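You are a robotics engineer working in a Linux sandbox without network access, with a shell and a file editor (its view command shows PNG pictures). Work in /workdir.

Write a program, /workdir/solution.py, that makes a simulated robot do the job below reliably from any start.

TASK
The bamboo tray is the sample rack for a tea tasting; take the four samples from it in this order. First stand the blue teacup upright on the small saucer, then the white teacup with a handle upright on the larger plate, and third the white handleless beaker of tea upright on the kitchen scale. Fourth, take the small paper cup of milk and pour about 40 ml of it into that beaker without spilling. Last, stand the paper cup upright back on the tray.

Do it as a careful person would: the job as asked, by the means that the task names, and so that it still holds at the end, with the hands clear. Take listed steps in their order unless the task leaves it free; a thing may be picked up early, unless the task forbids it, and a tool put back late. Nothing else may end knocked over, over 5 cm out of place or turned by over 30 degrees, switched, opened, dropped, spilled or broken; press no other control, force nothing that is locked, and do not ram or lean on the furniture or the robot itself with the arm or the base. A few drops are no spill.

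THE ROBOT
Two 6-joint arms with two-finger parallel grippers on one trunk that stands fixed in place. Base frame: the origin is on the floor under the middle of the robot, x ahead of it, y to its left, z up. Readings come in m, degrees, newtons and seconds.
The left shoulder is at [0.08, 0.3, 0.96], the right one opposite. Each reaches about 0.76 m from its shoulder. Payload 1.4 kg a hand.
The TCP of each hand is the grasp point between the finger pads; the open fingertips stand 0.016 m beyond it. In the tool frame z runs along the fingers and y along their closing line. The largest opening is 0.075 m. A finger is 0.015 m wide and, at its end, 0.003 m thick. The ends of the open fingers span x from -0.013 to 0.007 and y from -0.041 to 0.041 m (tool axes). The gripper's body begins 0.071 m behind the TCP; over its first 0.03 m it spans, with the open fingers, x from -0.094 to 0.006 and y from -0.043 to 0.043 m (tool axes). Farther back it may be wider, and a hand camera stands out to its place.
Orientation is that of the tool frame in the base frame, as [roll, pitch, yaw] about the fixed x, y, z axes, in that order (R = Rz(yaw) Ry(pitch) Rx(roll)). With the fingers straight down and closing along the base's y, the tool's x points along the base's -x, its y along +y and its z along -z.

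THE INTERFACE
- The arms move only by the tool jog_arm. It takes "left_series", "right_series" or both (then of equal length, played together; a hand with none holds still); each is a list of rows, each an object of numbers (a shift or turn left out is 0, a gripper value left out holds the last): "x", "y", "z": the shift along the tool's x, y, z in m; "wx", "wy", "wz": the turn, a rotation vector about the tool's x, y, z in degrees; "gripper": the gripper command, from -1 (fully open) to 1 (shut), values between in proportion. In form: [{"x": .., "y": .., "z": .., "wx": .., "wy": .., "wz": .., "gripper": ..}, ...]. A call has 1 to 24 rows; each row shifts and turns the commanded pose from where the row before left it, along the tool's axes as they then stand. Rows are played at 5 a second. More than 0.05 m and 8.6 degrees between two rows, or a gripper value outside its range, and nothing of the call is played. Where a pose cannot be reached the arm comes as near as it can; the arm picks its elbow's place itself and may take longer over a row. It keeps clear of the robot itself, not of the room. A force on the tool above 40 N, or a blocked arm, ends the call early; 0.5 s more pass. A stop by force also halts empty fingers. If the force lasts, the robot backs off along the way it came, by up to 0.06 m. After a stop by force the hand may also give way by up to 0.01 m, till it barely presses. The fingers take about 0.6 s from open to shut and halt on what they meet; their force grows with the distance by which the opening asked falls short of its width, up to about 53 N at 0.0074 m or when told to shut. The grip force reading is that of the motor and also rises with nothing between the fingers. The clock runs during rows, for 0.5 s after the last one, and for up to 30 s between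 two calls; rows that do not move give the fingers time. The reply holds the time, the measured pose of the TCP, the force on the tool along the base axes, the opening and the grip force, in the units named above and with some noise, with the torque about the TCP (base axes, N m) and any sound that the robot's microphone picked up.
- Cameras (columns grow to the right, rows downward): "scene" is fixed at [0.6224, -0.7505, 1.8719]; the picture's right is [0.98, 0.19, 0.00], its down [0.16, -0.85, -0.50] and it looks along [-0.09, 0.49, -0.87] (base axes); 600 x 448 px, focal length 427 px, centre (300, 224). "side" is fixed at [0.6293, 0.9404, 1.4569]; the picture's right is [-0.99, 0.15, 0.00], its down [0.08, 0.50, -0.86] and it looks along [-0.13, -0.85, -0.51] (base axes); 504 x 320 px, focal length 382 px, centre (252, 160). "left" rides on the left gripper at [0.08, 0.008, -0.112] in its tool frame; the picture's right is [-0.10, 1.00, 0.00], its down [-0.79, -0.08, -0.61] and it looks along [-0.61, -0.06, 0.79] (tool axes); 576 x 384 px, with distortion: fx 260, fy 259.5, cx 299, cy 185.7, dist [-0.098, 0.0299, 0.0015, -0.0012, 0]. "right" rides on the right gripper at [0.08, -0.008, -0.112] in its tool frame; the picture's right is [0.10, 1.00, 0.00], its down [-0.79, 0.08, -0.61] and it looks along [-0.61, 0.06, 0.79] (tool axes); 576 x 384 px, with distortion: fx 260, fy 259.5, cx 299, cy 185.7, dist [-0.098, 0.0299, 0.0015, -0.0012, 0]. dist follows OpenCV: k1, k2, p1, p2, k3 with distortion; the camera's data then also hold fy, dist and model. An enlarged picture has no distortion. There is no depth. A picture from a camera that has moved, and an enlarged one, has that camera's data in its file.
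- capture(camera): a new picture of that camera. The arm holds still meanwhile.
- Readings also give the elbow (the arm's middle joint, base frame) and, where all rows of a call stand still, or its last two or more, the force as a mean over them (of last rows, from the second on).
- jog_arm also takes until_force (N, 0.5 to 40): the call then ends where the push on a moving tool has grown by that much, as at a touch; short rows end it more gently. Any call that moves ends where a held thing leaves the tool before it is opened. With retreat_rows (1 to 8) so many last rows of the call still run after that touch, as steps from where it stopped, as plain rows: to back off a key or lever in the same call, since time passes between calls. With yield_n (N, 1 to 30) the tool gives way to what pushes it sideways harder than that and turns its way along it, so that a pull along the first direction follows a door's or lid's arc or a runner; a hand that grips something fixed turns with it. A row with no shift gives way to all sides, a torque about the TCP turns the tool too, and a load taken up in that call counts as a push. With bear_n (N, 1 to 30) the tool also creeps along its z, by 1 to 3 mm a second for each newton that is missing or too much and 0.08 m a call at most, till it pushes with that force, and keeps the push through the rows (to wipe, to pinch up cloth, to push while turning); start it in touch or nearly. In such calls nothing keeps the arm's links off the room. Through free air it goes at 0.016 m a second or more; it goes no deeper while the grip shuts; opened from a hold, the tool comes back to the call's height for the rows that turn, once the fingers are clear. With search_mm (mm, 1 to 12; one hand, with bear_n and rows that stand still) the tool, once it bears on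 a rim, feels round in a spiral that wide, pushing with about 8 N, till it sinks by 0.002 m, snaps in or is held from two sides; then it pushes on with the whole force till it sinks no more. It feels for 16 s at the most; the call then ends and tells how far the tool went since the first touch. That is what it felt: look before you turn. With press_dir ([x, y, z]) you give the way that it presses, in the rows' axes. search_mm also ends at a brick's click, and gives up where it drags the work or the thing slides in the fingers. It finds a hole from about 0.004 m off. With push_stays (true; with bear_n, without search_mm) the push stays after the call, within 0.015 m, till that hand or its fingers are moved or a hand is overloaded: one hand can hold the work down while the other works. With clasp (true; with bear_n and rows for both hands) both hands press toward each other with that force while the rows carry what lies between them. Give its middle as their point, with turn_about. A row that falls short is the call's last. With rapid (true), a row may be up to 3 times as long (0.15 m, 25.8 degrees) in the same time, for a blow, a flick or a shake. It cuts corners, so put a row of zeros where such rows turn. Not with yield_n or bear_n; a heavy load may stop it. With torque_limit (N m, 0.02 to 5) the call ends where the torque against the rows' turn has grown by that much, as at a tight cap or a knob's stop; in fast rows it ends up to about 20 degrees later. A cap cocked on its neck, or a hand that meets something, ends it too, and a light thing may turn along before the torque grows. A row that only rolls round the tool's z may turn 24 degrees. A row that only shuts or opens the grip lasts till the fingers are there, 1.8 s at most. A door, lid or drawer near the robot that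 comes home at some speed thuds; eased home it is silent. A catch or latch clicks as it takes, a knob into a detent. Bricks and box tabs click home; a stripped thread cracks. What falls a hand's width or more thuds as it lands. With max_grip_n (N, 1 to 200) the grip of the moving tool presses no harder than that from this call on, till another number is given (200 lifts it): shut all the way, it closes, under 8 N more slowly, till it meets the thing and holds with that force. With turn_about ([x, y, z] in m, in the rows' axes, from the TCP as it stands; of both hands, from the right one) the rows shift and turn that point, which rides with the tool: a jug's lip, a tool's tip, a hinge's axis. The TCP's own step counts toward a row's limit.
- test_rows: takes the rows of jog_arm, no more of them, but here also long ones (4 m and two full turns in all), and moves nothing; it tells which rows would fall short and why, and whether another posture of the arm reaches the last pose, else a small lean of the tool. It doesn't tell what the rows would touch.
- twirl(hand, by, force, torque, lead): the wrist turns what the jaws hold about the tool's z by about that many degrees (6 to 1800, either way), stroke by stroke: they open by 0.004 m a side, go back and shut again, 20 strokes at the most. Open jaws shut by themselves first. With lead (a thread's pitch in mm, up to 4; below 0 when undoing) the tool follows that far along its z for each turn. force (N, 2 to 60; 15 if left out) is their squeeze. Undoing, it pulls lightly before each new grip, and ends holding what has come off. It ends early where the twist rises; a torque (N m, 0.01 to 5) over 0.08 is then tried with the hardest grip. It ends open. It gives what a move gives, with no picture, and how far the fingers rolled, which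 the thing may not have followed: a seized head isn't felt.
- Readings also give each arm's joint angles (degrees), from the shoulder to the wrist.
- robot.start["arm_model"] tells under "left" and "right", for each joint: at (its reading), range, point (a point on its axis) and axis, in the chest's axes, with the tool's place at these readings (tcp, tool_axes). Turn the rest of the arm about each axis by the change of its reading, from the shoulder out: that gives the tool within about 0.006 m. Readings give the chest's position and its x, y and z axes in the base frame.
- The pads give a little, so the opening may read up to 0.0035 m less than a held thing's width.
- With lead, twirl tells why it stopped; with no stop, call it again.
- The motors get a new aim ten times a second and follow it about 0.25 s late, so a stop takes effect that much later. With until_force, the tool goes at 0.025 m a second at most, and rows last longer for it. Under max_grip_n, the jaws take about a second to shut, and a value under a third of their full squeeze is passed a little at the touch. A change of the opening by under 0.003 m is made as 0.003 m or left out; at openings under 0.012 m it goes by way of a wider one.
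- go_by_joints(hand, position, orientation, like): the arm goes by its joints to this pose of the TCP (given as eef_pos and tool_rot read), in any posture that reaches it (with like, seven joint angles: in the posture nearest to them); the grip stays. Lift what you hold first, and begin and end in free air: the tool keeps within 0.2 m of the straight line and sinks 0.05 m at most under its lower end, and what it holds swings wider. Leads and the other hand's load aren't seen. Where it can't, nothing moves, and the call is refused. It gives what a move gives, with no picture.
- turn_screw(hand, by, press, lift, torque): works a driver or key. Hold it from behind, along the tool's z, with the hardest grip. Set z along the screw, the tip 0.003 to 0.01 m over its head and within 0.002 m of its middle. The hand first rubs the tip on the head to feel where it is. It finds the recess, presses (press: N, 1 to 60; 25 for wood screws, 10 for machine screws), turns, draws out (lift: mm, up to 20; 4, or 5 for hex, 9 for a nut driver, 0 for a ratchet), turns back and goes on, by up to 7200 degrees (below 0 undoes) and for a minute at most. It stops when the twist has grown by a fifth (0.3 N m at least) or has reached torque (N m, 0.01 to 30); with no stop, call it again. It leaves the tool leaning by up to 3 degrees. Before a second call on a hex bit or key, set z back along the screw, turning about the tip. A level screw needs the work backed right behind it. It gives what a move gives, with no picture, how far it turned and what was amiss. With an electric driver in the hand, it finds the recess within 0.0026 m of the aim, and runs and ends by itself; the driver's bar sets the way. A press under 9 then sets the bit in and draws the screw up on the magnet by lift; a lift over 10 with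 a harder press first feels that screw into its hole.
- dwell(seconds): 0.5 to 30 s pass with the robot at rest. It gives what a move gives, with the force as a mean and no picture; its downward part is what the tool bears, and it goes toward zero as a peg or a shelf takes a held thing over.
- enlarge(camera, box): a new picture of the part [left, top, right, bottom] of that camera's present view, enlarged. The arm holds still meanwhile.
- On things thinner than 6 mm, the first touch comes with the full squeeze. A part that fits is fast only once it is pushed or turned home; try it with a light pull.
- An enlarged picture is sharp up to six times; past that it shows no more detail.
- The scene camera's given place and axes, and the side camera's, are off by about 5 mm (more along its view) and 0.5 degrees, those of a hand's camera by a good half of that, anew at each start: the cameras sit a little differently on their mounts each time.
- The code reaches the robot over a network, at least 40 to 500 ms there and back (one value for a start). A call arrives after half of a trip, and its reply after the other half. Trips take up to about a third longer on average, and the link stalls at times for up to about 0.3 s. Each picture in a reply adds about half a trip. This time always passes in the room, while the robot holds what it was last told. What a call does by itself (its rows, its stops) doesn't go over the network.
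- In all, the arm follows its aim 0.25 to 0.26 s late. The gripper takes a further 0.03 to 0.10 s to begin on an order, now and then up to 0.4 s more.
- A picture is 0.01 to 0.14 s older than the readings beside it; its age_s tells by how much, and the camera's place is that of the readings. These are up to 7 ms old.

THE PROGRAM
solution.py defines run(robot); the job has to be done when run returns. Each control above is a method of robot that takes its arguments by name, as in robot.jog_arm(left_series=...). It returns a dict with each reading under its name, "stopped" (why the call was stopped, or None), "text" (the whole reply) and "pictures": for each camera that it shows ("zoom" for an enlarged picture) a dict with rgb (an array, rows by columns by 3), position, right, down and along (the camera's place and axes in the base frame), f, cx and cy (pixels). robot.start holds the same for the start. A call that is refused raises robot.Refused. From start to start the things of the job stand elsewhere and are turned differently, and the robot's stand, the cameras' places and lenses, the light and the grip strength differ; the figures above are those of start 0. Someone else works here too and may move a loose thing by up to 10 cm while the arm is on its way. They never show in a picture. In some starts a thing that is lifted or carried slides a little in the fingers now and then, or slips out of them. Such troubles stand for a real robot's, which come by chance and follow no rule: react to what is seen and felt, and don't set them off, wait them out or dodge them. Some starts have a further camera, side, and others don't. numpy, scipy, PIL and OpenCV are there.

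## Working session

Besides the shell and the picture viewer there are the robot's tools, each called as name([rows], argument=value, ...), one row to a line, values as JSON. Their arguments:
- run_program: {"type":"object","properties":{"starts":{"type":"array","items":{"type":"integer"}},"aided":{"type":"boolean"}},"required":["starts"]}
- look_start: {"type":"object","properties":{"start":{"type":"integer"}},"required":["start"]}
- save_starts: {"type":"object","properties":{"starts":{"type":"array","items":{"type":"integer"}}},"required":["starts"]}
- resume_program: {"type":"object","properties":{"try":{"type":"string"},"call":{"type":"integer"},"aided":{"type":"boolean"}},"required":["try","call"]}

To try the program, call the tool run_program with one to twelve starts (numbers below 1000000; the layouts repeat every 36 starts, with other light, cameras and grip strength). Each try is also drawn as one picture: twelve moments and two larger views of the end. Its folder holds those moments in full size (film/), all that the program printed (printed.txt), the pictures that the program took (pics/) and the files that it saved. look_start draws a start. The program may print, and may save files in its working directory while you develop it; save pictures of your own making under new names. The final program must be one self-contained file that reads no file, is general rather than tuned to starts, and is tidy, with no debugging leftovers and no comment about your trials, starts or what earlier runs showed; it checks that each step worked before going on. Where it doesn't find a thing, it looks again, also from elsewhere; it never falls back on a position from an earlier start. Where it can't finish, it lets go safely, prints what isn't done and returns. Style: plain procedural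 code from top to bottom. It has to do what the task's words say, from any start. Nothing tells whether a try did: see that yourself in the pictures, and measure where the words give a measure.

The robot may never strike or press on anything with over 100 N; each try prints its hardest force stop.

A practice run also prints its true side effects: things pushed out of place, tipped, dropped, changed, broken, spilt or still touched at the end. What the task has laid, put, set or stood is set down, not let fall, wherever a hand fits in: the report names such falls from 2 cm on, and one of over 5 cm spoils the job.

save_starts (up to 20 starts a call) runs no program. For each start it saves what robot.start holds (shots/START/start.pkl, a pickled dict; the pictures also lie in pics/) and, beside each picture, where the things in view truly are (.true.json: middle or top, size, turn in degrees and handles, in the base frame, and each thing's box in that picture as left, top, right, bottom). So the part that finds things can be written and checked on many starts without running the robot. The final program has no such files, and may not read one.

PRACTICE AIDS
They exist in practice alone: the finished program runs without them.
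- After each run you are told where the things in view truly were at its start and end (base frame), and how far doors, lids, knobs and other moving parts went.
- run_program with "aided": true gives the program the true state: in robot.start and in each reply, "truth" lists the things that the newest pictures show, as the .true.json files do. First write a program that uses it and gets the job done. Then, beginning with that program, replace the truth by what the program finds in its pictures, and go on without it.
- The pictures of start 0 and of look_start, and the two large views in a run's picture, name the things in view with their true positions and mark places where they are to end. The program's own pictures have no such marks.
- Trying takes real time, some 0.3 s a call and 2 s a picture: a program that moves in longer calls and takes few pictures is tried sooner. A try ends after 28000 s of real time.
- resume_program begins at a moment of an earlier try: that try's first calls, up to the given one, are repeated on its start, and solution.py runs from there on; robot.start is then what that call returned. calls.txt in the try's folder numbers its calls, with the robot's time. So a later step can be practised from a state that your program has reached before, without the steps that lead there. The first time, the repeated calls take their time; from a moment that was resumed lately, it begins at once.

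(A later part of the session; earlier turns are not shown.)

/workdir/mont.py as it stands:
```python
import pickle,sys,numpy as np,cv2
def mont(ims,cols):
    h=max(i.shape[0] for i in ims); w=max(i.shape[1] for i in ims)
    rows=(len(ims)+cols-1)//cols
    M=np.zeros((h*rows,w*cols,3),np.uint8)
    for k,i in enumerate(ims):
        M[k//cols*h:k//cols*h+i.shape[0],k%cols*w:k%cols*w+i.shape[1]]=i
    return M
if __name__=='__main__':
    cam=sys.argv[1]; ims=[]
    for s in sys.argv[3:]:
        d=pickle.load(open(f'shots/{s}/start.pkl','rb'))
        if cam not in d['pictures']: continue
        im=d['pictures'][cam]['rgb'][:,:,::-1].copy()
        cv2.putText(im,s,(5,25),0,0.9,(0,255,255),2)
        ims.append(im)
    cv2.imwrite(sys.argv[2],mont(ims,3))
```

```bash
cd /workdir; cat p2_vision.py
```

```text
# ---------------------------------------------------------------- pictures

DISPLAY = np.array([[-.031, -.074, .018], [.031, -.074, .018], [.031, -.098, .018], [-.031, -.098, .018]])
RANDOM = np.random.default_rng(0)


def project(pic, points):
    seen = (points - pic['position']) @ np.column_stack([pic['right'], pic['down'], pic['along']])
    x, y = np.moveaxis(seen[..., :2] / np.maximum(seen[..., 2:], .01), -1, 0)
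    if 'dist' in pic:
        k1, k2, p1, p2 = pic['dist'][:4]
        r = np.minimum(x * x + y * y, 4)
        g = 1 + k1 * r + k2 * r * r
        x, y = x * g + 2 * p1 * x * y + p2 * (r + 2 * x * x), y * g + p1 * (r + 2 * y * y) + 2 * p2 * x * y
    return np.stack([pic['cx'] - .5 + pic['f'] * x, pic['cy'] - .5 + pic.get('fy', pic['f']) * y], -1)


def rays(pic, pixels):
    K = np.array([[pic['f'], 0, pic['cx'] - .5], [0, pic.get('fy', pic['f']), pic['cy'] - .5], [0, 0, 1]])
    x = cv2.undistortPoints(np.array(pixels, float).reshape(-1, 1, 2), K,
                            np.array(pic.get('dist', np.zeros(5)), float)).reshape(-1, 2)
    return unit(pic['along'] + x[:, :1] * pic['right'] + x[:, 1:] * pic['down'])


def sample(image, pixels):
    return map_coordinates(image, [pixels[..., 1], pixels[..., 0]], order=1, mode='nearest')


def prepared(pic):
    """Add a picture's brightness and hues, with its whitest part taken as white, and a mask of what is in view."""
    rgb = cv2.GaussianBlur(pic['rgb'].astype(np.float32), (0, 0), .7) + 12
    pale = rgb[::2, ::2].min(2)
    white = rgb[::2, ::2][pale >= np.percentile(pale, 97)].mean(0)
    r, g, b = np.moveaxis(rgb / white, -1, 0)
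    clear = np.zeros(r.shape, bool)
    clear[3:-3, 3:-3] = True
    features = np.dstack([.7 * np.log((r + g + b) / 3), np.log(r / b), 1.5 * np.log(r / g)])
    return dict(pic, features=features, clear=clear)


def masked(pic, bodies):
    """The picture without what these convex bodies hide."""
    hidden = np.zeros(pic['clear'].shape, np.uint8)
    for body in bodies:
        if ((body - pic['position']) @ pic['along']).min() > .01:
            cv2.fillConvexPoly(hidden, cv2.convexHull(project(pic, body).round().astype(np.int32)), 1)
    return dict(pic, clear=pic['clear'] & (cv2.dilate(hidden, np.ones((7, 7), np.uint8)) == 0))


def cup_points(name):
    """Points all over a cup, in its own frame."""
    radii, heights = np.transpose(PROFILE[name])
    rings = [circle(12) * np.interp(h, heights, radii) + h * UP for h in np.linspace(0, heights[-1], 5)]
    return np.vstack(rings + [HANDLE] * ('teacup' in name))


def cells(pic, pixels):
    h, w = pic['clear'].shape
    return (pixels[..., 1] + .5).clip(0, h - 1).astype(int), (pixels[..., 0] + .5).clip(0, w - 1).astype(int)


def colour_map(pic, name):
    """How well each pixel's colour suits a thing, from 0 to 1."""
    light, warm, red = np.moveaxis(pic['features'] / [.7, 1, 1.5], -1, 0)
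    grey = np.interp(warm, [-.45, -.25, .24, .38], [0, 1, 1, 0])
    if name == 'blue teacup':
        suits = np.interp(warm, [-.45, -.2], [1, 0])
    elif name == 'tray':
        wood = np.clip(np.median(np.append(red[warm > .25], .23)), .16, .24)
        suits = np.interp(warm, [.1, .22], [0, 1]) * np.interp(red - wood, [-.085, -.025], [1, 0])
    elif name == 'scale':
        suits = grey * np.interp(light, [-1.1, -.6], [1, .5])
    else:
        suits = grey * np.interp(light, [-1.2, -.8], [0, 1])
    return np.where(pic['clear'], suits, .4)


def edge_map(pic, blur):
    """The products of each pixel's gradients: xx, xy and yy."""
    smooth = cv2.GaussianBlur(pic['features'], (0, 0), blur)
    gx, gy = (cv2.Sobel(smooth, -1, *d, scale=blur * .4) for d in ((1, 0), (0, 1)))
    return [cv2.transform(product, np.ones((1, 3))) for product in (gx * gx, gx * gy, gy * gy)]


def slab_outline(name):
    a, b, r, h = SLAB[name]
    points, tangents = [], []
    for normal in circle(4):
        tangent, half = np.cross(UP, normal), np.array([a, b, 0])
        points += [normal * half + t * tangent * (half - r) + (h - .002) * UP for t in np.linspace(-.95, .95, 10)]
        tangents += [tangent] * 10
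    if name == 'scale':
        for p, q, count in zip(DISPLAY, np.roll(DISPLAY, -1, 0), (4, 2, 4, 2)):
            points += [p + (q - p) * (i + .5) / count for i in range(count)]
            tangents += [unit(q - p)] * count
    return np.array(points), np.array(tangents)


def outline(name, eye):
    """Points and tangents of the edges that a thing shows to an eye, in the thing's own frame."""
    if name in SLAB:
        return slab_outline(name)
    profile = np.array(PROFILE[name])
    facing, distance = np.arctan2(eye[1], eye[0]), np.hypot(eye[0], eye[1])
    r, h = profile[-1]
    near, low = np.linspace(-1.2, 1.2, 14), np.linspace(-1, 1, 9)
    if name not in CUPS:
        rings = [(r, h, np.linspace(0, 2 * np.pi, 48, endpoint=False))]
    else:
        steep = np.arctan2(eye[2] - profile[:, 1], distance * np.cos(low)[:, None] - profile[:, 0])
        rings = [(*profile[steep.argmax(1)].T, low)]
        rings.append((r - .0025 * np.clip(5 * (eye[2] - h) / distance, 0, 1), h, near))
        if eye[2] > h:
            rings.append((r, h, np.linspace(1.45, 2 * np.pi - 1.45, 24)))
    points, tangents = [], []
    for r, h, angles in rings:
        c, s = np.cos(facing + angles), np.sin(facing + angles)
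        points.append(np.column_stack([r * c, r * s, h + 0 * c]))
        tangents.append(np.column_stack([-s, c, 0 * c]))
    for (r0, h0), (r1, h1) in zip(profile, profile[1:]):
        slope = (r1 - r0) / (h1 - h0)
        graze = (r0 + slope * (eye[2] - h0)) / distance
        if h1 < .01 or h1 - h0 < .004 or abs(graze) > .9:
            continue
        count = max(1, int((h1 - h0) / .005))
        t = (np.arange(count)[:, None] + .5) / count
        for angle in facing + np.array([-1, 1]) * np.arccos(graze):
            out = np.array([np.cos(angle), np.sin(angle), 0])
            points.append((r0 + t * (r1 - r0)) * out + (h0 + t * (h1 - h0)) * UP)
            tangents.append(np.tile(slope * out + UP, (count, 1)))
    return np.vstack(points), np.vstack(tangents)


def surface(name, eye):
    """Points where a thing shows its own colour to an eye, and points round a flat thing where it doesn't."""
    if name in SLAB:
        a, b, _, h = SLAB[name]
        square = circle(12) / np.abs(circle(12)).max(1, keepdims=True)
        inside, outside = ([a - .028, b - .04, 0], .025) if name == 'scale' else ([a - .01, b - .01, 0], .012)
        return square * inside + h * UP, square * [a + outside, b + outside, 0] + h / 2 * UP
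    radii, heights = np.transpose(PROFILE[name])
    if name not in CUPS:
        return circle(12) * .75 * radii[-1] + .7 * heights[-1] * UP, circle(12) * (radii[-1] + .025)
    angles, parts = grid(heading_of(eye) + np.linspace(-54, 54, 4), [.45, .6, .75, .9])
    out = spin_about('z', angles)[:, :, 0]
    return out * np.interp(parts * heights[-1], heights, radii)[:, None] + parts[:, None] * heights[-1] * UP, None


def eye_of(pic, T):
    return (pic['position'] - origin(T)) @ axes(T)


def drawn(pic, T, points, tangents):
    """An outline's pixels and its normals in a picture."""
    pixels = project(pic, apply(T, points))
    step = project(pic, apply(T, points + 1e-4 * tangents)) - pixels + 1e-9
    return pixels, unit(step[..., ::-1] * [1, -1])


def edge_strength(pic, edges, pixels, normals):
    """How clearly an edge with these normals runs through these pixels, from 0 to 1."""
    at, (c, s) = cells(pic, pixels), np.moveaxis(normals, -1, 0)
    xx, xy, yy = (product[at] for product in edges)
    across = c * c * xx + 2 * c * s * xy + s * s * yy
    edge = np.maximum(np.sqrt(np.abs(across)) - np.sqrt(np.abs(xx + yy - across)), 0)
    return np.where(pic['clear'][at], edge / (edge + .12), .3)


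def match(pic, name, poses, colours, edges):
    """How well the picture shows a thing at each of these poses, by its colour and its outline."""
    eyes = np.einsum('ni,nij->nj', pic['position'] - origin(poses), axes(poses))
    eye = np.median([np.hypot(eyes[:, 0], eyes[:, 1]), 0 * eyes[:, 1], eyes[:, 2]], axis=1)
    if name not in SLAB:
        poses = poses @ frame(R=spin_about('z', heading_of(eyes)))
    inside, outside = surface(name, eye)
    weight = .8 if name == 'tray' else .5
    score = weight * colours[cells(pic, project(pic, apply(poses, inside)))].mean(-1)
    likely = score >= (.3 if name == 'blue teacup' else .6) * score.max()
    if outside is not None:
        score[likely] -= (weight - .2) * colours[cells(pic, project(pic, apply(poses[likely], outside)))].mean(-1)
    score[likely] += edge_strength(pic, edges, *drawn(pic, poses[likely], *outline(name, eye))).mean(-1)
    return score


def nudged(T, pivot, steps):
    """Poses that differ from T by these shifts and turns, which are given in the frame pivot."""
    return pivot @ frame(steps[:, :3], spin(steps[:, 3:])) @ np.linalg.inv(pivot) @ T


def search(pic, name, T, pivot, spread):
    """The pose near T that the picture shows best, by ever narrower sampling, and its score."""
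    colours, tries = colour_map(pic, name), RANDOM.normal(size=(2400, 6))
    size = np.max(spread[:3]) * pic['f'] / np.linalg.norm(origin(T) - pic['position'])
    for part in (.4, .2, .1, .05):
        poses = nudged(T, pivot, tries * spread)
        score = match(pic, name, poses, colours, edge_map(pic, np.clip(size * part / 2, 1.2, 5)))
        score -= .005 * (tries ** 2 * (spread > 0)).sum(1)
        tries = np.repeat(tries[np.argsort(-score)[:30]], 30, axis=0) + part * RANDOM.normal(size=(900, 6))
    return poses[score.argmax()], score.max()


def refine(pic, name, T0, pivot, spread):
    """Fit the outline to the edges; gives the pose, the part of the edges that agree and the part in view."""
    T, v = T0, np.zeros(6)
    for reach in (5, 4, 3, 3):
        points, tangents = outline(name, eye_of(pic, T))
        pixels, normals = drawn(pic, T, points, tangents)
        s = np.arange(-reach - 1, reach + 1.1, .5)
        across = pixels[:, None] + s[:, None] * normals[:, None]
        strip = np.dstack([sample(pic['features'][..., i], across) for i in range(3)])
        rise = np.linalg.norm(strip[:, 4:] - strip[:, :-4], axis=2)
        i = (rise / (rise + .3) * np.exp(-.6 * (s[2:-2] / reach) ** 2))[:, 1:-1].argmax(1) + 1
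        a, b, c = (rise[np.arange(len(i)), i + k] for k in (-1, 0, 1))
        offset = s[i + 2] + .5 * np.clip((a - c) / (2 * np.minimum(a - 2 * b + c, -1e-6)), -1, 1)
        edges, seen = pixels + offset[:, None] * normals, pic['clear'][cells(pic, pixels)]
        weight = seen * np.clip((b - .02) / .08, 0, 1)
        for _ in range(4):
            poses = nudged(T0, pivot, (v + 1e-3 * np.eye(7, 6, -1)) * spread)
            errors = ((project(pic, apply(poses, points)) - edges) * normals).sum(-1)
            T, error, J = poses[0], errors[0], (errors[1:] - errors[0]) / 1e-3
            w = weight / (1 + (error / (.25 * reach)) ** 2) / 2
            v = v - np.linalg.solve((J * w) @ J.T + np.eye(6), J @ (w * error) + v)
    tolerance = max(1.3, .001 * pic['f'] / np.linalg.norm(origin(T) - pic['position']))
    agreeing = (np.abs(error) < tolerance) & (weight > .3)
    return T, agreeing.sum() / max(seen.sum(), 1), seen.mean()


def lies_on(things, goal, position, margin=0):
    local = (position - origin(things[goal])) @ axes(things[goal])
    if goal in SLAB:
        return np.all(np.abs(local[:2]) < np.array(SLAB[goal][:2]) - margin)
    return np.hypot(*local[:2]) < PROFILE[goal][-1][0] - margin


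def standing(pic, things, name, T):
    """Slide a pose along the line of sight until the thing stands on whatever lies under it."""
    top = (SLAB.get(name) or PROFILE[name][-1])[-1]
    sight = origin(T) + top * UP - pic['position']
    for goal, (seat, _) in SEAT.items():
        seated = shifted(T, sight * (COUNTER + seat - T[2, 3]) / sight[2])
        if name in CUPS and goal in things and lies_on(things, goal, origin(seated)):
            return seated
    return shifted(T, sight * (COUNTER - T[2, 3]) / sight[2])


def details(pic, name, poses):
    """From 0 to 1, how well a cup shows a pale inner wall and its drink, or the scale a green display."""
    if name in CUPS:
        r, h = PROFILE[name][-1]
        away = r * unit((origin(poses) - pic['position']) * [1, 1, 0])
        at = cells(pic, project(pic, origin(poses) + h * UP + np.multiply.outer([.7, -.2, -.45, -.7], away)))
        light, warm, _ = np.moveaxis(pic['features'][at], -1, 0)
        darker = light[0] - light[1:].min(0)
        drink = {'beaker': darker > .1, 'paper cup': darker < .42}.get(name, darker > .32)
        return np.where(pic['clear'][at].all(0), (light[0] > -.75) * (np.abs(warm[0]) < .25) * (.8 + .2 * drink), .9)
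    if name == 'scale':
        points = .75 * DISPLAY + .25 * np.roll(DISPLAY, 2, 0)
        red = [pic['features'][cells(pic, project(pic, apply(poses, points * [1, end, 1])))][..., 2] for end in (1, -1)]
        return np.interp(np.median(red[1] - red[0], axis=-1), [-.05, .05], [.6, 1])
    return np.ones(poses.shape[:-2])


def locate(pic, things, name, T):
    """The merit and the pose of a standing thing near T; the merit is 0 if the picture doesn't show it there."""
    spread = np.array([.008, .008, .001, 0, 0, .06 * (name in SLAB)])
    T, score = search(pic, name, T, T, spread)
    T, agreement, seen = refine(pic, name, T, T, spread + [0, 0, .008, 0, 0, 0])
    merit = score + agreement - .9 - .4 * seen
    return max(merit, 0) * (agreement > .5 and seen > .35), standing(pic, things, name, T)


def find(pic, known, name, expected):
    """Search the counter for a thing, clear of the known ones and first of all near where it is expected."""
    step, turns = (.016, 20) if name in SLAB else (.005, 1)
    x, y, turn = grid(np.arange(.33, .9, step), np.arange(-.65, .7, step), np.arange(turns) * 180 / turns)
    poses = frame(np.column_stack([x, y, 0 * x + COUNTER + .006 * (name in CUPS)]), spin_about('z', turn))
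    for other, T in known.items():
        if (other in CUPS) == (name in CUPS):
            poses = poses[apart(poses, T) > (.06 if name in CUPS else .13)]
    score = match(pic, name, poses, colour_map(pic, name), edge_map(pic, np.clip(step * pic['f'] / 2.5, 1.2, 3)))
    if name in CUPS:
        score *= details(pic, name, poses)
    if expected is not None:
        score -= .3 * (apart(poses, expected) > .15)
    fits = []
    for _ in range(4):
        best = poses[score.argmax()]
        score[apart(poses, best) < .04] = -1
        for turn in {'scale': (0, 180), 'tray': (0, 90)}.get(name, (0,)):
            merit, T = locate(pic, known, name, best @ frame(R=spin_about('z', turn)))
            fits.append((merit + details(pic, name, T) - 1, T))
    return max(fits, key=lambda fit: fit[0])


def cup_bodies(things):
    return [apply(T, cup_points(name)[:60]) for name, T in things.items() if name in CUPS]


def without(things, *names):
    return {name: T for name, T in things.items() if name not in names}


def turned_to_handle(pic, things, name):
    """A teacup's pose with its x axis towards the handle."""
    T, pic = things[name], masked(pic, cup_bodies(without(things, name)))
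    turned = T @ frame(R=spin_about('z', np.arange(0, 360, 3)))
    pixels, normals = drawn(pic, turned, HANDLE, np.gradient(HANDLE, axis=0))
    half = .0045 * pic['f'] / np.linalg.norm(origin(T) - pic['position'])
    edges, at = edge_map(pic, max(.8, half / 4)), cells(pic, pixels)
    sides = np.minimum(*(edge_strength(pic, edges, pixels + side * half * normals, normals) for side in (-1, 1)))
    score = colour_map(pic, name)[at] * (sides + .15) - .18
    behind = turned[:, :2, 0] @ (pic['position'] - origin(T))[:2] < 0
    hidden = ~masked(pic, cup_bodies({name: T}))['clear'][at] & behind[:, None]
    return turned[np.where(hidden, 0, score).sum(1).argmax()]


def recognise(pic, things, names, elsewhere=True):
    """Update these things from a picture, each where it last stood or else elsewhere; gives those not seen."""
    lost = []
    for name in names:
        view = pic if name in CUPS else masked(pic, cup_bodies(things))
        merit, T = locate(view, things, name, things[name]) if name in things else (0, None)
        if merit:
            things[name] = T
        else:
            lost.append(name)
    for name in lost * elsewhere:
        known = without(things, *lost)
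        expected = things.get(name, things.get('tray') if name in CUPS else None)
        merit, T = find(masked(pic, cup_bodies(known)), known, name, expected)
        if merit > .3:
            things[name] = T
            lost.remove(name)
    for name in set(names) - set(lost):
        things[name] = standing(pic, things, name, things[name])
    return lost
```

```bash
cd /workdir; cat dbg.py; cat lib.py; cat sim.py; cat ed.py; cat o_own.py o_move.py o_noside.py
```

```text
# ================= debugging =================
import sys, time as _time, pickle as _pickle
np.set_printoptions(suppress=True, linewidth=200)
DBG={'n':0,'truth':{},'robot':None,'tag':''}
def _truth(reply):
    cups=[]
    for t in reply.get('truth',[]):
        if 'foot_top_z' not in t: continue
        c=np.array(t['centre'][:2]+[t['foot_top_z'][0]]); k=t['name']
        if k=='teacup':
            a=np.radians(t['yaw']); c[:2]-=.013*np.array([np.cos(a),np.sin(a)]); cups.append((c,t['tilt'],t['yaw'])); continue
        k={'side plate':'plate','china beaker':'beaker','kitchen scale':'scale','small paper cup':'paper cup','bamboo tray':'tray'}.get(k,k)
        old=DBG['truth'].get(k)
        DBG['truth'][k]=(c,t['tilt'],t['yaw'],np.array(t['centre']))
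        if old is not None and k in THINGS and k!=DBG.get('held') and np.linalg.norm(old[0]-c)>.008: _say('  TRUTH MOVED',k,_mm(c-old[0]))
    if len(cups)==2:
        for k,c in zip(('blue teacup','white teacup'),cups):
            old=DBG['truth'].get(k); DBG['truth'][k]=c
            if old is not None and k!=DBG.get('held') and np.linalg.norm(old[0]-c[0])>.008: _say('  TRUTH MOVED',k,_mm(c[0]-old[0]))
class _Robot:
    def __init__(s,r): s.r=r; s.start=dict(r.start,pictures={k:v for k,v in r.start['pictures'].items() if k!='side' or not DBG.get('noside')}); s.Refused=r.Refused; s.n=0; s.t=0; _truth(r.start)
    def __getattr__(s,k):
        f=getattr(s.r,k)
        def g(**kw):
            s.n+=1; r=f(**kw); s.t=r.get('t',s.t); _truth(r)
            if r.get('stopped') or r.get('heard'): _say('  !!',k,str(r.get('stopped'))[:70],r.get('heard'))
            return r
        return g
def _log(*a):
    with open('log.txt','a') as f: print(f"[{DBG['robot'].n} {DBG['robot'].t:.0f}s]",*a,file=f)
def _say(*a): _log(*a); print(f"[{DBG['robot'].n}]",*a)
def overlay(pic,items,tag=''):
    im=cv2.resize(pic['rgb'][:,:,::-1],None,fx=1.5,fy=1.5,interpolation=cv2.INTER_CUBIC)
    if 'clear' in pic:
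        m=cv2.resize(pic['clear'].astype(np.uint8),im.shape[1::-1],interpolation=cv2.INTER_NEAREST)
        im[cv2.morphologyEx(m,cv2.MORPH_GRADIENT,np.ones((2,2),np.uint8))>0]=(0,200,0)
    for name,T in items:
        px,_=drawn(pic,T,*outline(name,eye_of(pic,T)))
        if 'teacup' in name: px=np.vstack([px,project(pic,apply(T,HANDLE))])
        for u in (px+.5)*1.5-.5:
            if abs(u).max()<5000: cv2.circle(im,tuple((u*16).astype(int)),18,(0,0,255),-1,cv2.LINE_AA,4)
    if 'dist' in pic: im=im[::-1,::-1].copy()
    DBG['n']+=1
    cv2.putText(im,f"{DBG['n']} {tag}",(5,25),0,.8,(0,255,255),2)
    cv2.imwrite(f"ov{DBG['n']:03d}.jpg",im)
def _mm(v): return (np.asarray(v)*1000).round().astype(int)
def _wrap(name,after=None,before=None):
    f=globals()[name]
    def g(*a,**k):
        if before: before(*a,**k)
        r=f(*a,**k)
        if after: after(r,*a,**k)
        return r
    globals()[name]=g
def _refine(r,pic,name,*a): DBG['fit']=r; DBG.setdefault('fits',[]).append(r)
_wrap('refine',_refine)
def _sight(r,pic,name,T,*a):
    F,q,seen=max(DBG['fits'][-5:],key=lambda f:f[1]+9*(f[0] is r)); DBG['fits']=[]; overlay(pic,[(name,F)],f'{name} q{q:.2f} s{seen:.2f}')
    _log(f'  sight ov{DBG["n"]}',name,'d',_mm(origin(F)-origin(T)),'tilt',np.degrees(np.cross(UP,F[:3,2]))[:2].round(1),f'q{q:.2f} s{seen:.2f}','' if r is not None else 'REJECTED')
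    if 1:
        _pickle.dump(({k:v for k,v in pic.items() if k!='features'},name,T,a,r,DBG['truth'].get(name)),open(f'sight{DBG["n"]:03d}.pkl','wb'))
    if r is None: print('rejected',name,DBG['n'])
_wrap('sight',_sight)
_wrap('align',lambda r,robot,arm,*a:_log('  shift',_mm(arm['shift']),'lean',np.degrees(turn_of(arm['lean'])).round(1)))
_wrap('calibrate_mount',lambda r,robot,arm:_log('mount',_mm(arm['mount'])))
def _rec(r,pic,things,names,*a):
    if r: print('lost',r,DBG['n']+1)
    overlay(pic,list(things.items()),'survey')
    _log(f'survey ov{DBG["n"]} lost',r,*[f"{k[:5]}{_mm(origin(T)-DBG['truth'][k][0])[:2]}" if k in DBG['truth'] else f"{k[:5]}{_mm(origin(T))[:2]}" for k,T in things.items()])
_wrap('recognise',_rec)
def _hand(r,pic,things,name): overlay(pic,[(name,r)],'handle'); _log(f'handle ov{DBG["n"]}',round(heading_of(r[:3,0])),DBG['truth'].get(name,[0,0,0])[2])
_wrap('turned_to_handle',_hand)
def _inplace(r,pic,things,name):
    if r is not True:
        overlay(pic,[(name,DBG['fit'][0])],'in place'); (_say if r is False else _log)(f'  in_place ov{DBG["n"]}',name,r,'q%.2f s%.2f'%DBG['fit'][1:],_mm(origin(DBG['fit'][0])-origin(things[name])))
_wrap('in_place',_inplace)
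def _move(r,robot,arm,T,*a):
    if arm['load'] and sys._getframe(2).f_code.co_name=='step_to': _log('   step',_mm(origin(T@arm['hold'])),'miss',_mm(origin(pose(arm))-origin(T)),f'w{width(arm)*1000:.1f}')
_wrap('move',_move)
def _play(r,robot,arm,c):
    if arm['load']: DBG.setdefault('z',[]).append(int((pose(arm)@arm['hold'])[2,3]*1000))
_wrap('play',_play)
_wrap('carry',lambda *a:_log('  z',*DBG.pop('z',[])),lambda *a:DBG.pop('z',0))
def _state(arm):
    lag=origin(read_pose(arm))-origin(arm['command']); z=pose(arm)[:3,2]
    s=f"{arm['side'][0]} room {joint_room(arm,arm['command'])*1000:.0f} p{_mm(origin(pose(arm)))} pitch {np.degrees(np.arcsin(-z[2])):.0f} lag{_mm(lag)} r{np.degrees(turn_of(axes(read_pose(arm))@axes(arm['command']).T)).round(1)} w{width(arm)*1000:.1f}"
    if arm['load']:
        c=pose(arm)@arm['hold']; s+=f" cup{_mm(origin(c))} tilt {tilt_of(c):.1f}"
        if arm['load'] in DBG['truth']: t=DBG['truth'][arm['load']]; s+=f" true{_mm(t[0])} {t[1]}"
    return s
_wrap('check_hold',lambda r,robot,arm:_log(' hold',_state(arm)))
_wrap('lower',lambda r,robot,arm,tool:_log(' lowered miss',_mm(origin(pose(arm))-origin(tool)),_state(arm)))
_wrap('grip',lambda r,robot,arm,o,*a:_log(' shut',_state(arm)) if o==0 else 0)
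_wrap('pick',before=lambda robot,arms,things,name,*a:_log('PICK',name))
_wrap('grip',lambda r,robot,arm,o,*a:DBG.update(held=DBG.get('target')) if o==0 else 0)
_wrap('pick',before=lambda robot,arms,things,name,*a:DBG.update(target=name,held=None))
_wrap('glance',lambda r,robot,arm,scale,camera:_log('  glance',camera,r))
def _tip(r,robot,arm,beaker,way,tilt,*a):
    c=pose(arm)@arm['hold']; a=c[:3,2]; d=unit(a*(a@UP)-UP) if tilt>5 else 0*a; lip=origin(c)+.0965*a+.039*d; s=''
    if 'paper cup' in DBG['truth']: s=f"true lip{_mm(lip+DBG['truth']['paper cup'][3]-origin(c)-.048*a-DBG['truth']['beaker'][0]-.0775*UP)} {DBG['truth']['paper cup'][1]}"
    _log(f' tip {tilt:.1f} tw{way[1]:.0f} is {tilt_of(c):.1f} w{width(arm)*1000:.1f} room {joint_room(arm,arm["command"])*1000:.0f} lip{_mm(lip-origin(beaker)-.0775*UP)}',s)
_wrap('tip',_tip)
_wrap('plan_lookouts',lambda r,*a:_log('LOOKOUTS',len(r)))
def _wake(r,robot,arm):
    if DBG.get('empty'): grip(robot,arm,0,25); _say('EMPTY',width(arm)); grip(robot,arm,0); _say('EMPTY',width(arm)); grip(robot,arm,.04)
_wrap('wake',_wake)
_wrap('put',before=lambda robot,arms,arm,things,goal:_log('PUT',goal))
_wrap('put_back',before=lambda *a:_say('PUT BACK'))
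_run=run
def run(robot):
    DBG['robot']=_Robot(robot); t0=_time.time()
    try: _run(DBG['robot'])
    finally:
        T=DBG['truth']; _say('END real',round(_time.time()-t0),*[f"{a[:5]}{_mm(T[a][0]-T[b][0])} t{T[a][1]}" for a,b in JOB if a in T and b in T])
import sys,time,json,glob,os
os.environ['OPENBLAS_NUM_THREADS']='1'
for _f in ('p1_base.py','p2_vision.py','p2b_display.py','p3_plan.py','p4_arm.py','p5_job.py'): exec(open('/workdir/'+_f).read())
from tr import truth,load,ALL
from mont import mont
np.set_printoptions(suppress=True,linewidth=200,precision=3)
NM={'blue':'blue teacup','white':'white teacup','paper':'paper cup'}
def world(s):
    T=truth(s); return {NM.get(k,k):frame(v[0],spin_about('z',v[1])) for k,v in T.items() if k!='kettle'}
def loadpic(f):
    j=json.load(open(f[:-4]+'.json')); j={k:(np.array(v) if isinstance(v,list) else v) for k,v in j.items()}; j['rgb']=cv2.imread(f)[:,:,::-1].copy(); return j
def mk(n): return {'side':n,'base':np.array([.06,.3 if n=='left' else -.3,.96]),'shift':np.array([.002,0,-.01]),'lean':spin([0,.06,0]),'trim':nominal_trim(None),'load':None,'hold':None,'gap':CARRY_GAP}
def desc(arm,T):
    z=T[:3,2]; return f"p{np.degrees(np.arcsin(-z[2])):.0f} h{heading_of(z)-heading_of(origin(T)-arm['base']):+.0f}"
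import sys
exec(open('lib.py').read())
class R:
    Refused=KeyError
    def dwell(s,**k): pass
S={}
def setread(arm,T,w=None):
    s=arm['side']; r=dict(arm['reading']); r[s+'_eef_pos']=origin(T)-arm['shift']; r[s+'_tool_rot']=Rotation.from_matrix(axes(T)@arm['lean'].T).as_euler('xyz',degrees=True)
    if w is not None: r[s+'_width']=w
    arm['reading']=r
def play(robot,arm,commands):
    steps=np.linalg.inv([arm['command'],*commands[:-1]])@commands
    assert len(commands)<=24 and np.linalg.norm(origin(steps),axis=1).max()<.05 and np.degrees(np.linalg.norm(turn_of(axes(steps)),axis=1)).max()<8.6,('rows',np.linalg.norm(origin(steps),axis=1).max(),np.degrees(np.linalg.norm(turn_of(axes(steps)),axis=1)).max())
    S['calls']+=1
    for C in commands:
        T=frame(origin(C)+arm['shift'],axes(C)@arm['lean'])
        for _ in range(3):
            A=aim(arm,T,nominal_trim(arm['load'])*(.6 if sys._getframe(2).f_code.co_name=='pick' else 1)); T=frame(origin(T)+origin(C)-origin(A),axes(C)@axes(A).T@axes(T))
        S['trace'].append((arm['side'],arm['load'],T,T@arm['hold'] if arm['load'] else None,joint_room(arm,C),sys._getframe(1).f_code.co_name+'<'+sys._getframe(2).f_code.co_name,clearance(without(S['W'],arm['load'],S['target']),apply(T,HAND[:,:3]),HAND[:,3])))
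        if S['target']: S['room']=min(S['room'],joint_room(arm,C))
        W=without(S['W'],arm['load'],S['target'])
        S['gap']=min(S['gap'],clearance(W,apply(T,HAND[:,:3]),HAND[:,3]))
        if arm['load']:
            c=T@arm['hold']; S['cgap']=min(S['cgap'],clearance(without(W,*FLATS),apply(c,cup_points(arm['load'])))); S['x']=min(S['x'],c[0,3])
            if arm['load']!='paper cup': S['z']=max(S['z'],c[2,3])
    arm['command']=commands[-1]; setread(arm,T)
def grip(robot,arm,o,force=0):
    setread(arm,pose(arm),max(o,.006*(S['target'] is not None)))
    if o and arm['load']: c=pose(arm)@arm['hold']; S['W'][arm['load']]=frame(origin(c),spin_about('z',heading_of(c[:3,0])))
def survey(robot,arms,things,needed):
    things.update(without(S['W'],*[a['load'] for a in arms])); return []
def lower(robot,arm,tool): move(robot,arm,tool,.04,.002)
def weigh(robot,arm,scale,milk,cams,now=0):
    if now and 83-milk_kept(milk["tilt"])>=38: return False
    milk['weights'].append(300+max(0,83-milk_kept(milk['tilt'])) if milk['tilt'] else 300); return True
_pick=pick
def pick(robot,arms,things,name,*a):
    S['target']=name; arm=_pick(robot,arms,things,name,*a); z=pose(arm)[:3,2]; S['txt']+=f" {arm['side'][0]}{np.degrees(np.arcsin(-z[2])):.0f}"; return arm
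_beside=beside_beaker
def beside_beaker(robot,arms,arm,things):
    h=_beside(robot,arms,arm,things); hand=pinch_of(arm['hold']); S['txt']+=f" tw{h[1]:.0f} side{np.sign(hand[1,3]):.0f} hid{hides_display(arm,things,pouring(things['beaker'],hand,*h,np.array([45.,60,75])),hand).sum()}"; return h
align=in_place=lambda *a:True
recognise=check_hold=calibrate_mount=fixed_picture=enlarged=prepared=lambda *a:None
turned_to_handle=lambda pic,things,name:things[name]
def trial(s,change=None):
    r=R(); r.start=load(s)
    if os.environ.get('NOSIDE'): r.start['pictures'].pop('side')
    W=world(s)
    if change: change(W)
    S.update(trace=[],W0=dict(W),W=W,room=1,gap=1,cgap=1,x=1,z=0,target=None,txt='',calls=0,sag=.6); out=[]
    globals()['print']=lambda *a:out.append(' '.join(map(str,a))); t0=time.time()
    try: run(r)
    finally: del globals()['print']
    msgs=list(dict.fromkeys(o for o in out if 'gained' not in o))
    return f"{S['txt'][:40]} room {S['room']*1e3:.0f} gap {S['gap']*1e3:.0f} cgap {S['cgap']*1e3:.0f} x {S['x']*1e3:.0f} z {S['z']*1e3:.0f} calls {S['calls']} {time.time()-t0:.0f}s",msgs
def plot(s):
    im=np.full((440,760,3),255,np.uint8); P=lambda p:(int((.72-p[1])*560),int((.95-p[0])*560))
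    cv2.line(im,P([.37,1]),P([.37,-1]),(0,0,0))
    for n,T in S['W0'].items():
        if n in SLAB: a,b=SLAB[n][:2]; cv2.polylines(im,[np.array([P(p) for p in apply(T,np.array([[a,b,0],[a,-b,0],[-a,-b,0],[-a,b,0]]))])],True,(0,0,0))
        else: cv2.circle(im,P(origin(T)),int(PROFILE[n][-1][0]*560),(0,0,0))
    for side,load,T,c,*_ in S['trace']:
        if load: cv2.circle(im,P(origin(c)),2 if c[2,3]<.955 else 4,[(255,0,0),(0,150,0),(200,0,200),(0,0,255)][CUPS.index(load)],-1)
    for y in(.3,-.3): cv2.circle(im,P([.2,y]),4,(0,0,0),-1)
    cv2.putText(im,str(s),(5,25),0,.8,(0,0,0),2); return im
if __name__=='__main__':
    ims=[]
    for s in [int(a) for a in sys.argv[1:]] or range(20):
        r=trial(s); tr=[t for t in S['trace'] if 'wake' not in t[5]][30:]; a=min(tr,key=lambda t:t[4]); b=min(tr,key=lambda t:t[6]); g={n:clearance({n:T},apply(b[2],HAND[:,:3])[:,None],HAND[:,3,None]) for n,T in without(dict(S['W0'],**{'blue teacup':S['W']['blue teacup']}),b[1]).items()}; n=min(g,key=lambda n:g[n].min()); print(s,*r,a[1],a[5],'|',b[1],n,g[n].argmin()); ims.append(plot(s))
    cv2.imwrite('v/a.png',mont(ims[:6],2))
class F:
    def __init__(s,f): s.f='/workdir/'+f; s.s=open(s.f).read()
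    def r(s,a,b,n=1):
        assert s.s.count(a)>=1,('missing',a); assert n!=1 or s.s.count(a)==1,('many',a); s.s=s.s.replace(a,b); return s
    def cut(s,a,b,new):
        i=s.s.index(a); j=s.s.index(b,i) if b else len(s.s); s.s=s.s[:i]+new+s.s[j:]; return s
    def w(s): open(s.f,'w').write(s.s)
# fixed cameras can't read the display; the scene camera misses a flat thing in the first survey
_g=glance
def glance(robot,arm,scale,camera): return _g(robot,arm,scale,camera) if camera==arm['side'] else None
_rc=recognise
def recognise(pic,things,names,*a):
    first=not things; lost=_rc(pic,things,names,*a)
    if first:
        for n in ('scale','saucer'): things.pop(n); lost.append(n)
    return lost
# mimic a moved thing by spoiling the program's belief once a step
def _rad(n): return {'scale':.11}.get(n) or PROFILE[n][-1][0]
def _spoil(robot,arms,things,name,goal,pour):
    g=DBG.setdefault('rng',np.random.default_rng(int(abs(robot.start['pictures']['scene']['position'][0])*1e4)))
    if name in DBG.setdefault('spoilt',[]): return
    DBG['spoilt'].append(name); n=name if g.random()<.4 else 'beaker' if pour else goal
    if n=='tray': return
    for _ in range(2000):
        d=g.uniform(.03,.1)*spin_about('z',g.uniform(0,360))[0]; T=shifted(things[n],d); p=origin(T)
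        if p[0]<.33+_rad(n)*.8 or p[0]>.72 or p[1]>.62-_rad(n): continue
        if n==name:
            if not lies_on(things,'tray',p,.045) or any(apart(T,things[k])<_rad(k)+_rad(n)+.02 for k in CUPS if k!=n): continue
        elif n=='beaker':
            if not lies_on(things,'scale',p,.04): continue
        elif clearance({k:things[k] for k in FLATS if k!=n},(p*[1,1,0]+.911*UP)[None])<_rad(n)+.005: continue
        things[n]=T; _say('SPOILT',n,_mm(d)); return
_wrap('pick',before=_spoil)
DBG['noside']=True
```

```bash
cd /workdir; ls runs | tail -12; d=$(ls -d runs/023_start189); ls $d | head; ls $d/pics | wc -l; ls $d/pics | grep -n zoom | head -20; grep -n "PICK paper" $d/log.txt | head; awk '/PICK paper/{f=1} f' $d/log.txt | grep -v "step" | head -70
```

```text
022_start194
022_start195
023_start182
023_start183
023_start184
023_start185
023_start187
023_start189
023_start190
023_start192
023_start195
023_start196
calls.txt
film
film.png
log.txt
ov001.jpg
ov002.jpg
ov003.jpg
ov004.jpg
ov005.jpg
ov006.jpg
5028
15:024_zoom.json
16:024_zoom.png
67:1022_zoom.json
68:1022_zoom.png
69:1023_zoom.json
70:1023_zoom.png
71:1028_zoom.json
72:1028_zoom.png
73:1029_zoom.json
74:1029_zoom.png
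95:1052_zoom.json
96:1052_zoom.png
99:1055_zoom.json
100:1055_zoom.png
103:1058_zoom.json
104:1058_zoom.png
105:105_zoom.json
106:105_zoom.png
131:1093_zoom.json
132:1093_zoom.png
135:[264 307s] PICK paper cup
513:[809 851s] PICK paper cup
972:[1475 1519s] PICK paper cup
1379:[2070 2115s] PICK paper cup
1698:[2532 2582s] PICK paper cup
2094:[3110 3158s] PICK paper cup
2497:[3676 3719s] PICK paper cup
2732:[4003 4047s] PICK paper cup
3259:[4726 4764s] PICK paper cup
3462:[5028 5072s] PICK paper cup
[264 307s] PICK paper cup
[270 317s]   sight ov41 paper cup d [-3  0  4] tilt [0.1 0.7] q0.99 s0.82 
[270 317s]   shift [ 11   3 -12] lean [ 1.3  2.9 -1.7]
[275 324s]   sight ov42 paper cup d [ 1  1 -1] tilt [-0.1  0.2] q0.98 s0.78 
[275 324s]   shift [ 10   2 -12] lean [ 1.2  2.7 -1.6]
[278 330s]  shut l room 59 p[ 505  176 1004] pitch 45 lag[4 2 8] r[ 0.6 -1.   0.8] w5.2
[280 332s]   sight ov43 paper cup d [4 1 2] tilt [-0.2 -1.8] q0.88 s0.69 
[280 332s]  hold l room 57 p[ 503  175 1011] pitch 45 lag[-3 -1 -8] r[-0.1  1.6 -0. ] w5.0 cup[510 208 924] tilt 1.8 true[500 211 925] 2
[281 332s]   glance scene None
[282 332s]   glance side None
[282 332s] LOOKOUTS 3
[284 335s]   sight ov44 paper cup d [1 0 0] tilt [-0.2 -0.8] q0.89 s0.69 
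[284 335s]  hold l room 54 p[ 501  176 1013] pitch 46 lag[-3  1 -4] r[0.3 0.9 0. ] w5.0 cup[507 208 927] tilt 0.8 true[497 211 929] 0
[291 341s]   sight ov45 paper cup d [0 0 0] tilt [-0.3 -0.2] q0.95 s0.69 
[291 341s]  hold l room 48 p[ 504  211 1022] pitch 47 lag[-4 -3 -4] r[ 0.1  0.9 -0.5] w5.0 cup[501 244 936] tilt 0.3 true[492 245 939] 0
[298 348s]   sight ov46 paper cup d [-2 -1  1] tilt [-1.4  1.3] q0.98 s0.67 
[298 348s]  hold l room 44 p[ 505  254 1023] pitch 47 lag[-4 -2 -5] r[-0.4  1.2 -0.9] w5.0 cup[492 283 937] tilt 1.9 true[485 286 940] 0
[305 354s]   sight ov47 paper cup d [-1  0  0] tilt [-0.7 -0.5] q0.98 s0.67 
[305 354s]  hold l room 39 p[ 502  293 1024] pitch 45 lag[-2 -3 -4] r[-0.6  0.8 -1. ] w5.0 cup[484 320 938] tilt 0.9 true[476 322 941] 2
[312 360s]   sight ov48 paper cup d [ 1 -1  0] tilt [-0.6 -1.3] q0.96 s0.67 
[312 360s]  hold l room 29 p[ 498  334 1026] pitch 45 lag[ 0 -2 -3] r[-0.7  0.4 -0.9] w5.0 cup[474 355 940] tilt 1.5 true[465 357 943] 3
[320 366s]   sight ov49 paper cup d [0 0 0] tilt [-0.3 -0.7] q0.96 s0.67 
[320 366s]  hold l room 16 p[ 486  374 1025] pitch 45 lag[-1 -4 -1] r[-0.8  0.4 -0.8] w5.0 cup[457 388 939] tilt 0.8 true[447 390 943] 3
[321 368s]   z 926 926 926 931 936 935 936 935 935 939 938 938 938 939 939 939 939 940 938 938 938 938 938
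[322 368s]   glance scene None
[323 368s]   glance side None
[325 368s]   glance left 300
[328 370s]   glance left 300
[331 372s]   glance left 300
[333 374s]   sight ov50 paper cup d [0 0 0] tilt [-0.3 -0.7] q0.96 s0.67 
[333 374s]  hold l room 16 p[ 486  374 1024] pitch 45 lag[-1 -3 -2] r[-0.7  0.2 -0.2] w5.0 cup[457 388 938] tilt 0.8 true[448 390 942] 3
[341 380s]   sight ov51 paper cup d [0 0 0] tilt [0.1 0. ] q0.96 s0.67 
[341 380s]  hold l room 34 p[ 481  364 1024] pitch 45 lag[-1  2 -7] r[-0.2  1.2  0.2] w5.0 cup[456 386 938] tilt 0.1 true[448 388 940] 3
[348 387s]   sight ov52 paper cup d [0 1 0] tilt [0.2 0.6] q0.95 s0.67 
[348 387s]  hold l room 46 p[ 502  351 1024] pitch 46 lag[-3 -2 -6] r[-0.1  1.6 -0.1] w5.0 cup[484 380 939] tilt 0.6 true[477 379 940] 2
[356 394s]   sight ov53 paper cup d [0 0 0] tilt [-0.   0.2] q0.95 s0.67 
[356 394s]  hold l room 48 p[ 547  344 1038] pitch 45 lag[-6 -2 -6] r[-0.   1.4  0.1] w5.0 cup[538 376 952] tilt 0.2 true[531 374 953] 2
[357 395s]   z 938 933 935 939 938 938 939 938 938 939 941 937 940 953 952 952
[360 401s]  tip 36.0 tw0 is 35.7 w5.0 room 55 lip[ 13 -29  43] true lip[ 13 -31  46] 36
[361 401s]   sight ov54 paper cup d [0 0 0] tilt [-31.4 -12. ] q0.95 s0.67 
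[361 401s]  hold l room 55 p[ 536  378 1081] pitch 35 lag[  0   1 -11] r[0.2 2.2 0.1] w5.0 cup[547 358 993] tilt 35.9 true[530 381 970] 36
[363 401s]   sight ov55 beaker d [-1  1  3] tilt [0.4 0.4] q0.91 s0.45 
[363 401s]   shift [ 10   2 -14] lean [ 1.6  2.4 -1.8]
[364 404s]  tip 36.0 tw0 is 36.2 w5.0 room 54 lip[ 11 -30  43] true lip[ 11 -31  49] 36
[365 405s]  tip 43.0 tw0 is 42.6 w5.0 room 56 lip[ 11 -22  42] true lip[ 11 -24  48] 43
[366 405s]   glance scene None
[367 405s]   glance side None
[370 412s]  tip 0.0 tw0 is 1.4 w5.0 room 47 lip[ 32 -92  50] true lip[ 32 -90  55] 2
[371 412s]   glance scene None
[372 412s]   glance side None
[372 412s] LOOKOUTS 3
[376 416s]   sight ov56 paper cup d [0 0 0] tilt [0.2 0.2] q0.95 s0.67 
[376 416s]  hold l room 48 p[ 543  345 1037] pitch 45 lag[-4  1 -3] r[-0.5  1.1 -0. ] w5.0 cup[534 377 952] tilt 0.3 true[526 377 955] 2
[387 427s]   sight ov57 paper cup d [0 0 0] tilt [-0.1 -0.6] q0.91 s0.67 
[387 427s]  hold l room 50 p[ 480  345 1024] pitch 45 lag[ 0 -2 -5] r[-0.4  1.3 -0.8] w5.0 cup[467 375 939] tilt 0.6 true[459 377 941] 2
[394 433s]   sight ov58 paper cup d [0 0 0] tilt [ 0.1 -1.2] q0.98 s0.67 
[394 433s]  hold l room 40 p[ 462  355 1025] pitch 45 lag[-3 -1 -4] r[-0.3  0.6 -0.5] w5.0 cup[442 380 939] tilt 1.2 true[433 383 943] 3
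[402 440s]   sight ov59 paper cup d [0 0 0] tilt [-0.2 -0.9] q0.96 s0.69 
[402 440s]  hold l room 25 p[ 480  368 1023] pitch 45 lag[-1 -4 -3] r[-0.7  0.6 -0.6] w5.0 cup[454 386 938] tilt 0.9 true[444 387 943] 3
[406 444s]   z 959 956 951 940 941 951 950 939 941 936 938 936 936 939 939 938 940 940 937 937 938 939 939
[408 444s]   glance left 300
[411 446s]   glance left 300
[414 448s]   glance left 300
[416 450s]   sight ov60 paper cup d [1 0 0] tilt [-0.4 -0.9] q0.98 s0.67 
[416 450s]  hold l room 14 p[ 492  377 1024] pitch 46 lag[-1 -4 -2] r[-1.   0.4 -0.5] w5.0 cup[465 390 938] tilt 1.0 true[455 392 945] 3
[424 458s]   sight ov61 paper cup d [-1  0 -1] tilt [0.2 0.4] q1.00 s0.69 
[424 458s]  hold l room 32 p[ 482  364 1024] pitch 45 lag[-1  1 -6] r[-0.1  1.4  0.4] w5.0 cup[457 386 938] tilt 0.5 true[448 387 942] 3
[431 465s]   sight ov62 paper cup d [1 1 0] tilt [0.2 0.1] q0.96 s0.69 
[431 465s]  hold l room 45 p[ 503  350 1025] pitch 45 lag[-3 -3 -5] r[-0.2  1.5  0.2] w5.0 cup[486 380 940] tilt 0.2 true[478 379 944] 2
[439 472s]   sight ov63 paper cup d [0 0 0] tilt [0.  0.1] q0.95 s0.69 
```

```bash
cd /workdir; d=runs/023_start189; ls $d/pics | grep png | sort -n | awk -F_ '$1>=255 && $1<=375' | tr '\n' ' '; python3 - <<'E'
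import cv2,numpy as np,glob
from mont import mont
d='runs/023_start189/pics/'
import os
fs=sorted([f for f in os.listdir(d) if f.endswith('png')],key=lambda f:int(f.split('_')[0]))
sel=[f for f in fs if 'zoom' in f and 275<int(f.split('_')[0])<375]
sc=[f for f in fs if 'scene' in f and 255<int(f.split('_')[0])<375]
sel=[sc[0],sc[-1]]+sel[:4]+sel[-4:]
ims=[]
for f in sel:
    im=cv2.resize(cv2.imread(d+f),(520,380)); cv2.putText(im,f,(5,25),0,.8,(0,255,255),2); ims.append(im)
cv2.imwrite('v/a.png',mont(ims,3))
E
```

```text
255_scene.png 257_left.png 259_scene.png 263_scene.png 265_left.png 267_scene.png 269_scene.png 270_left.png 287_scene.png 292_scene.png 293_left.png 298_left.png 303_left.png 304_zoom.png 305_zoom.png 308_left.png 310_scene.png 313_scene.png 315_left.png 317_scene.png 320_scene.png 322_left.png 324_scene.png 327_scene.png 329_left.png 331_scene.png 334_scene.png 336_left.png 339_scene.png 342_scene.png 344_left.png 346_zoom.png 347_zoom.png 348_left.png 349_zoom.png 351_left.png 352_zoom.png 354_left.png 355_zoom.png 357_left.png 360_scene.png 363_scene.png 365_left.png 367_scene.png 370_scene.png 372_left.png 375_scene.png 
```

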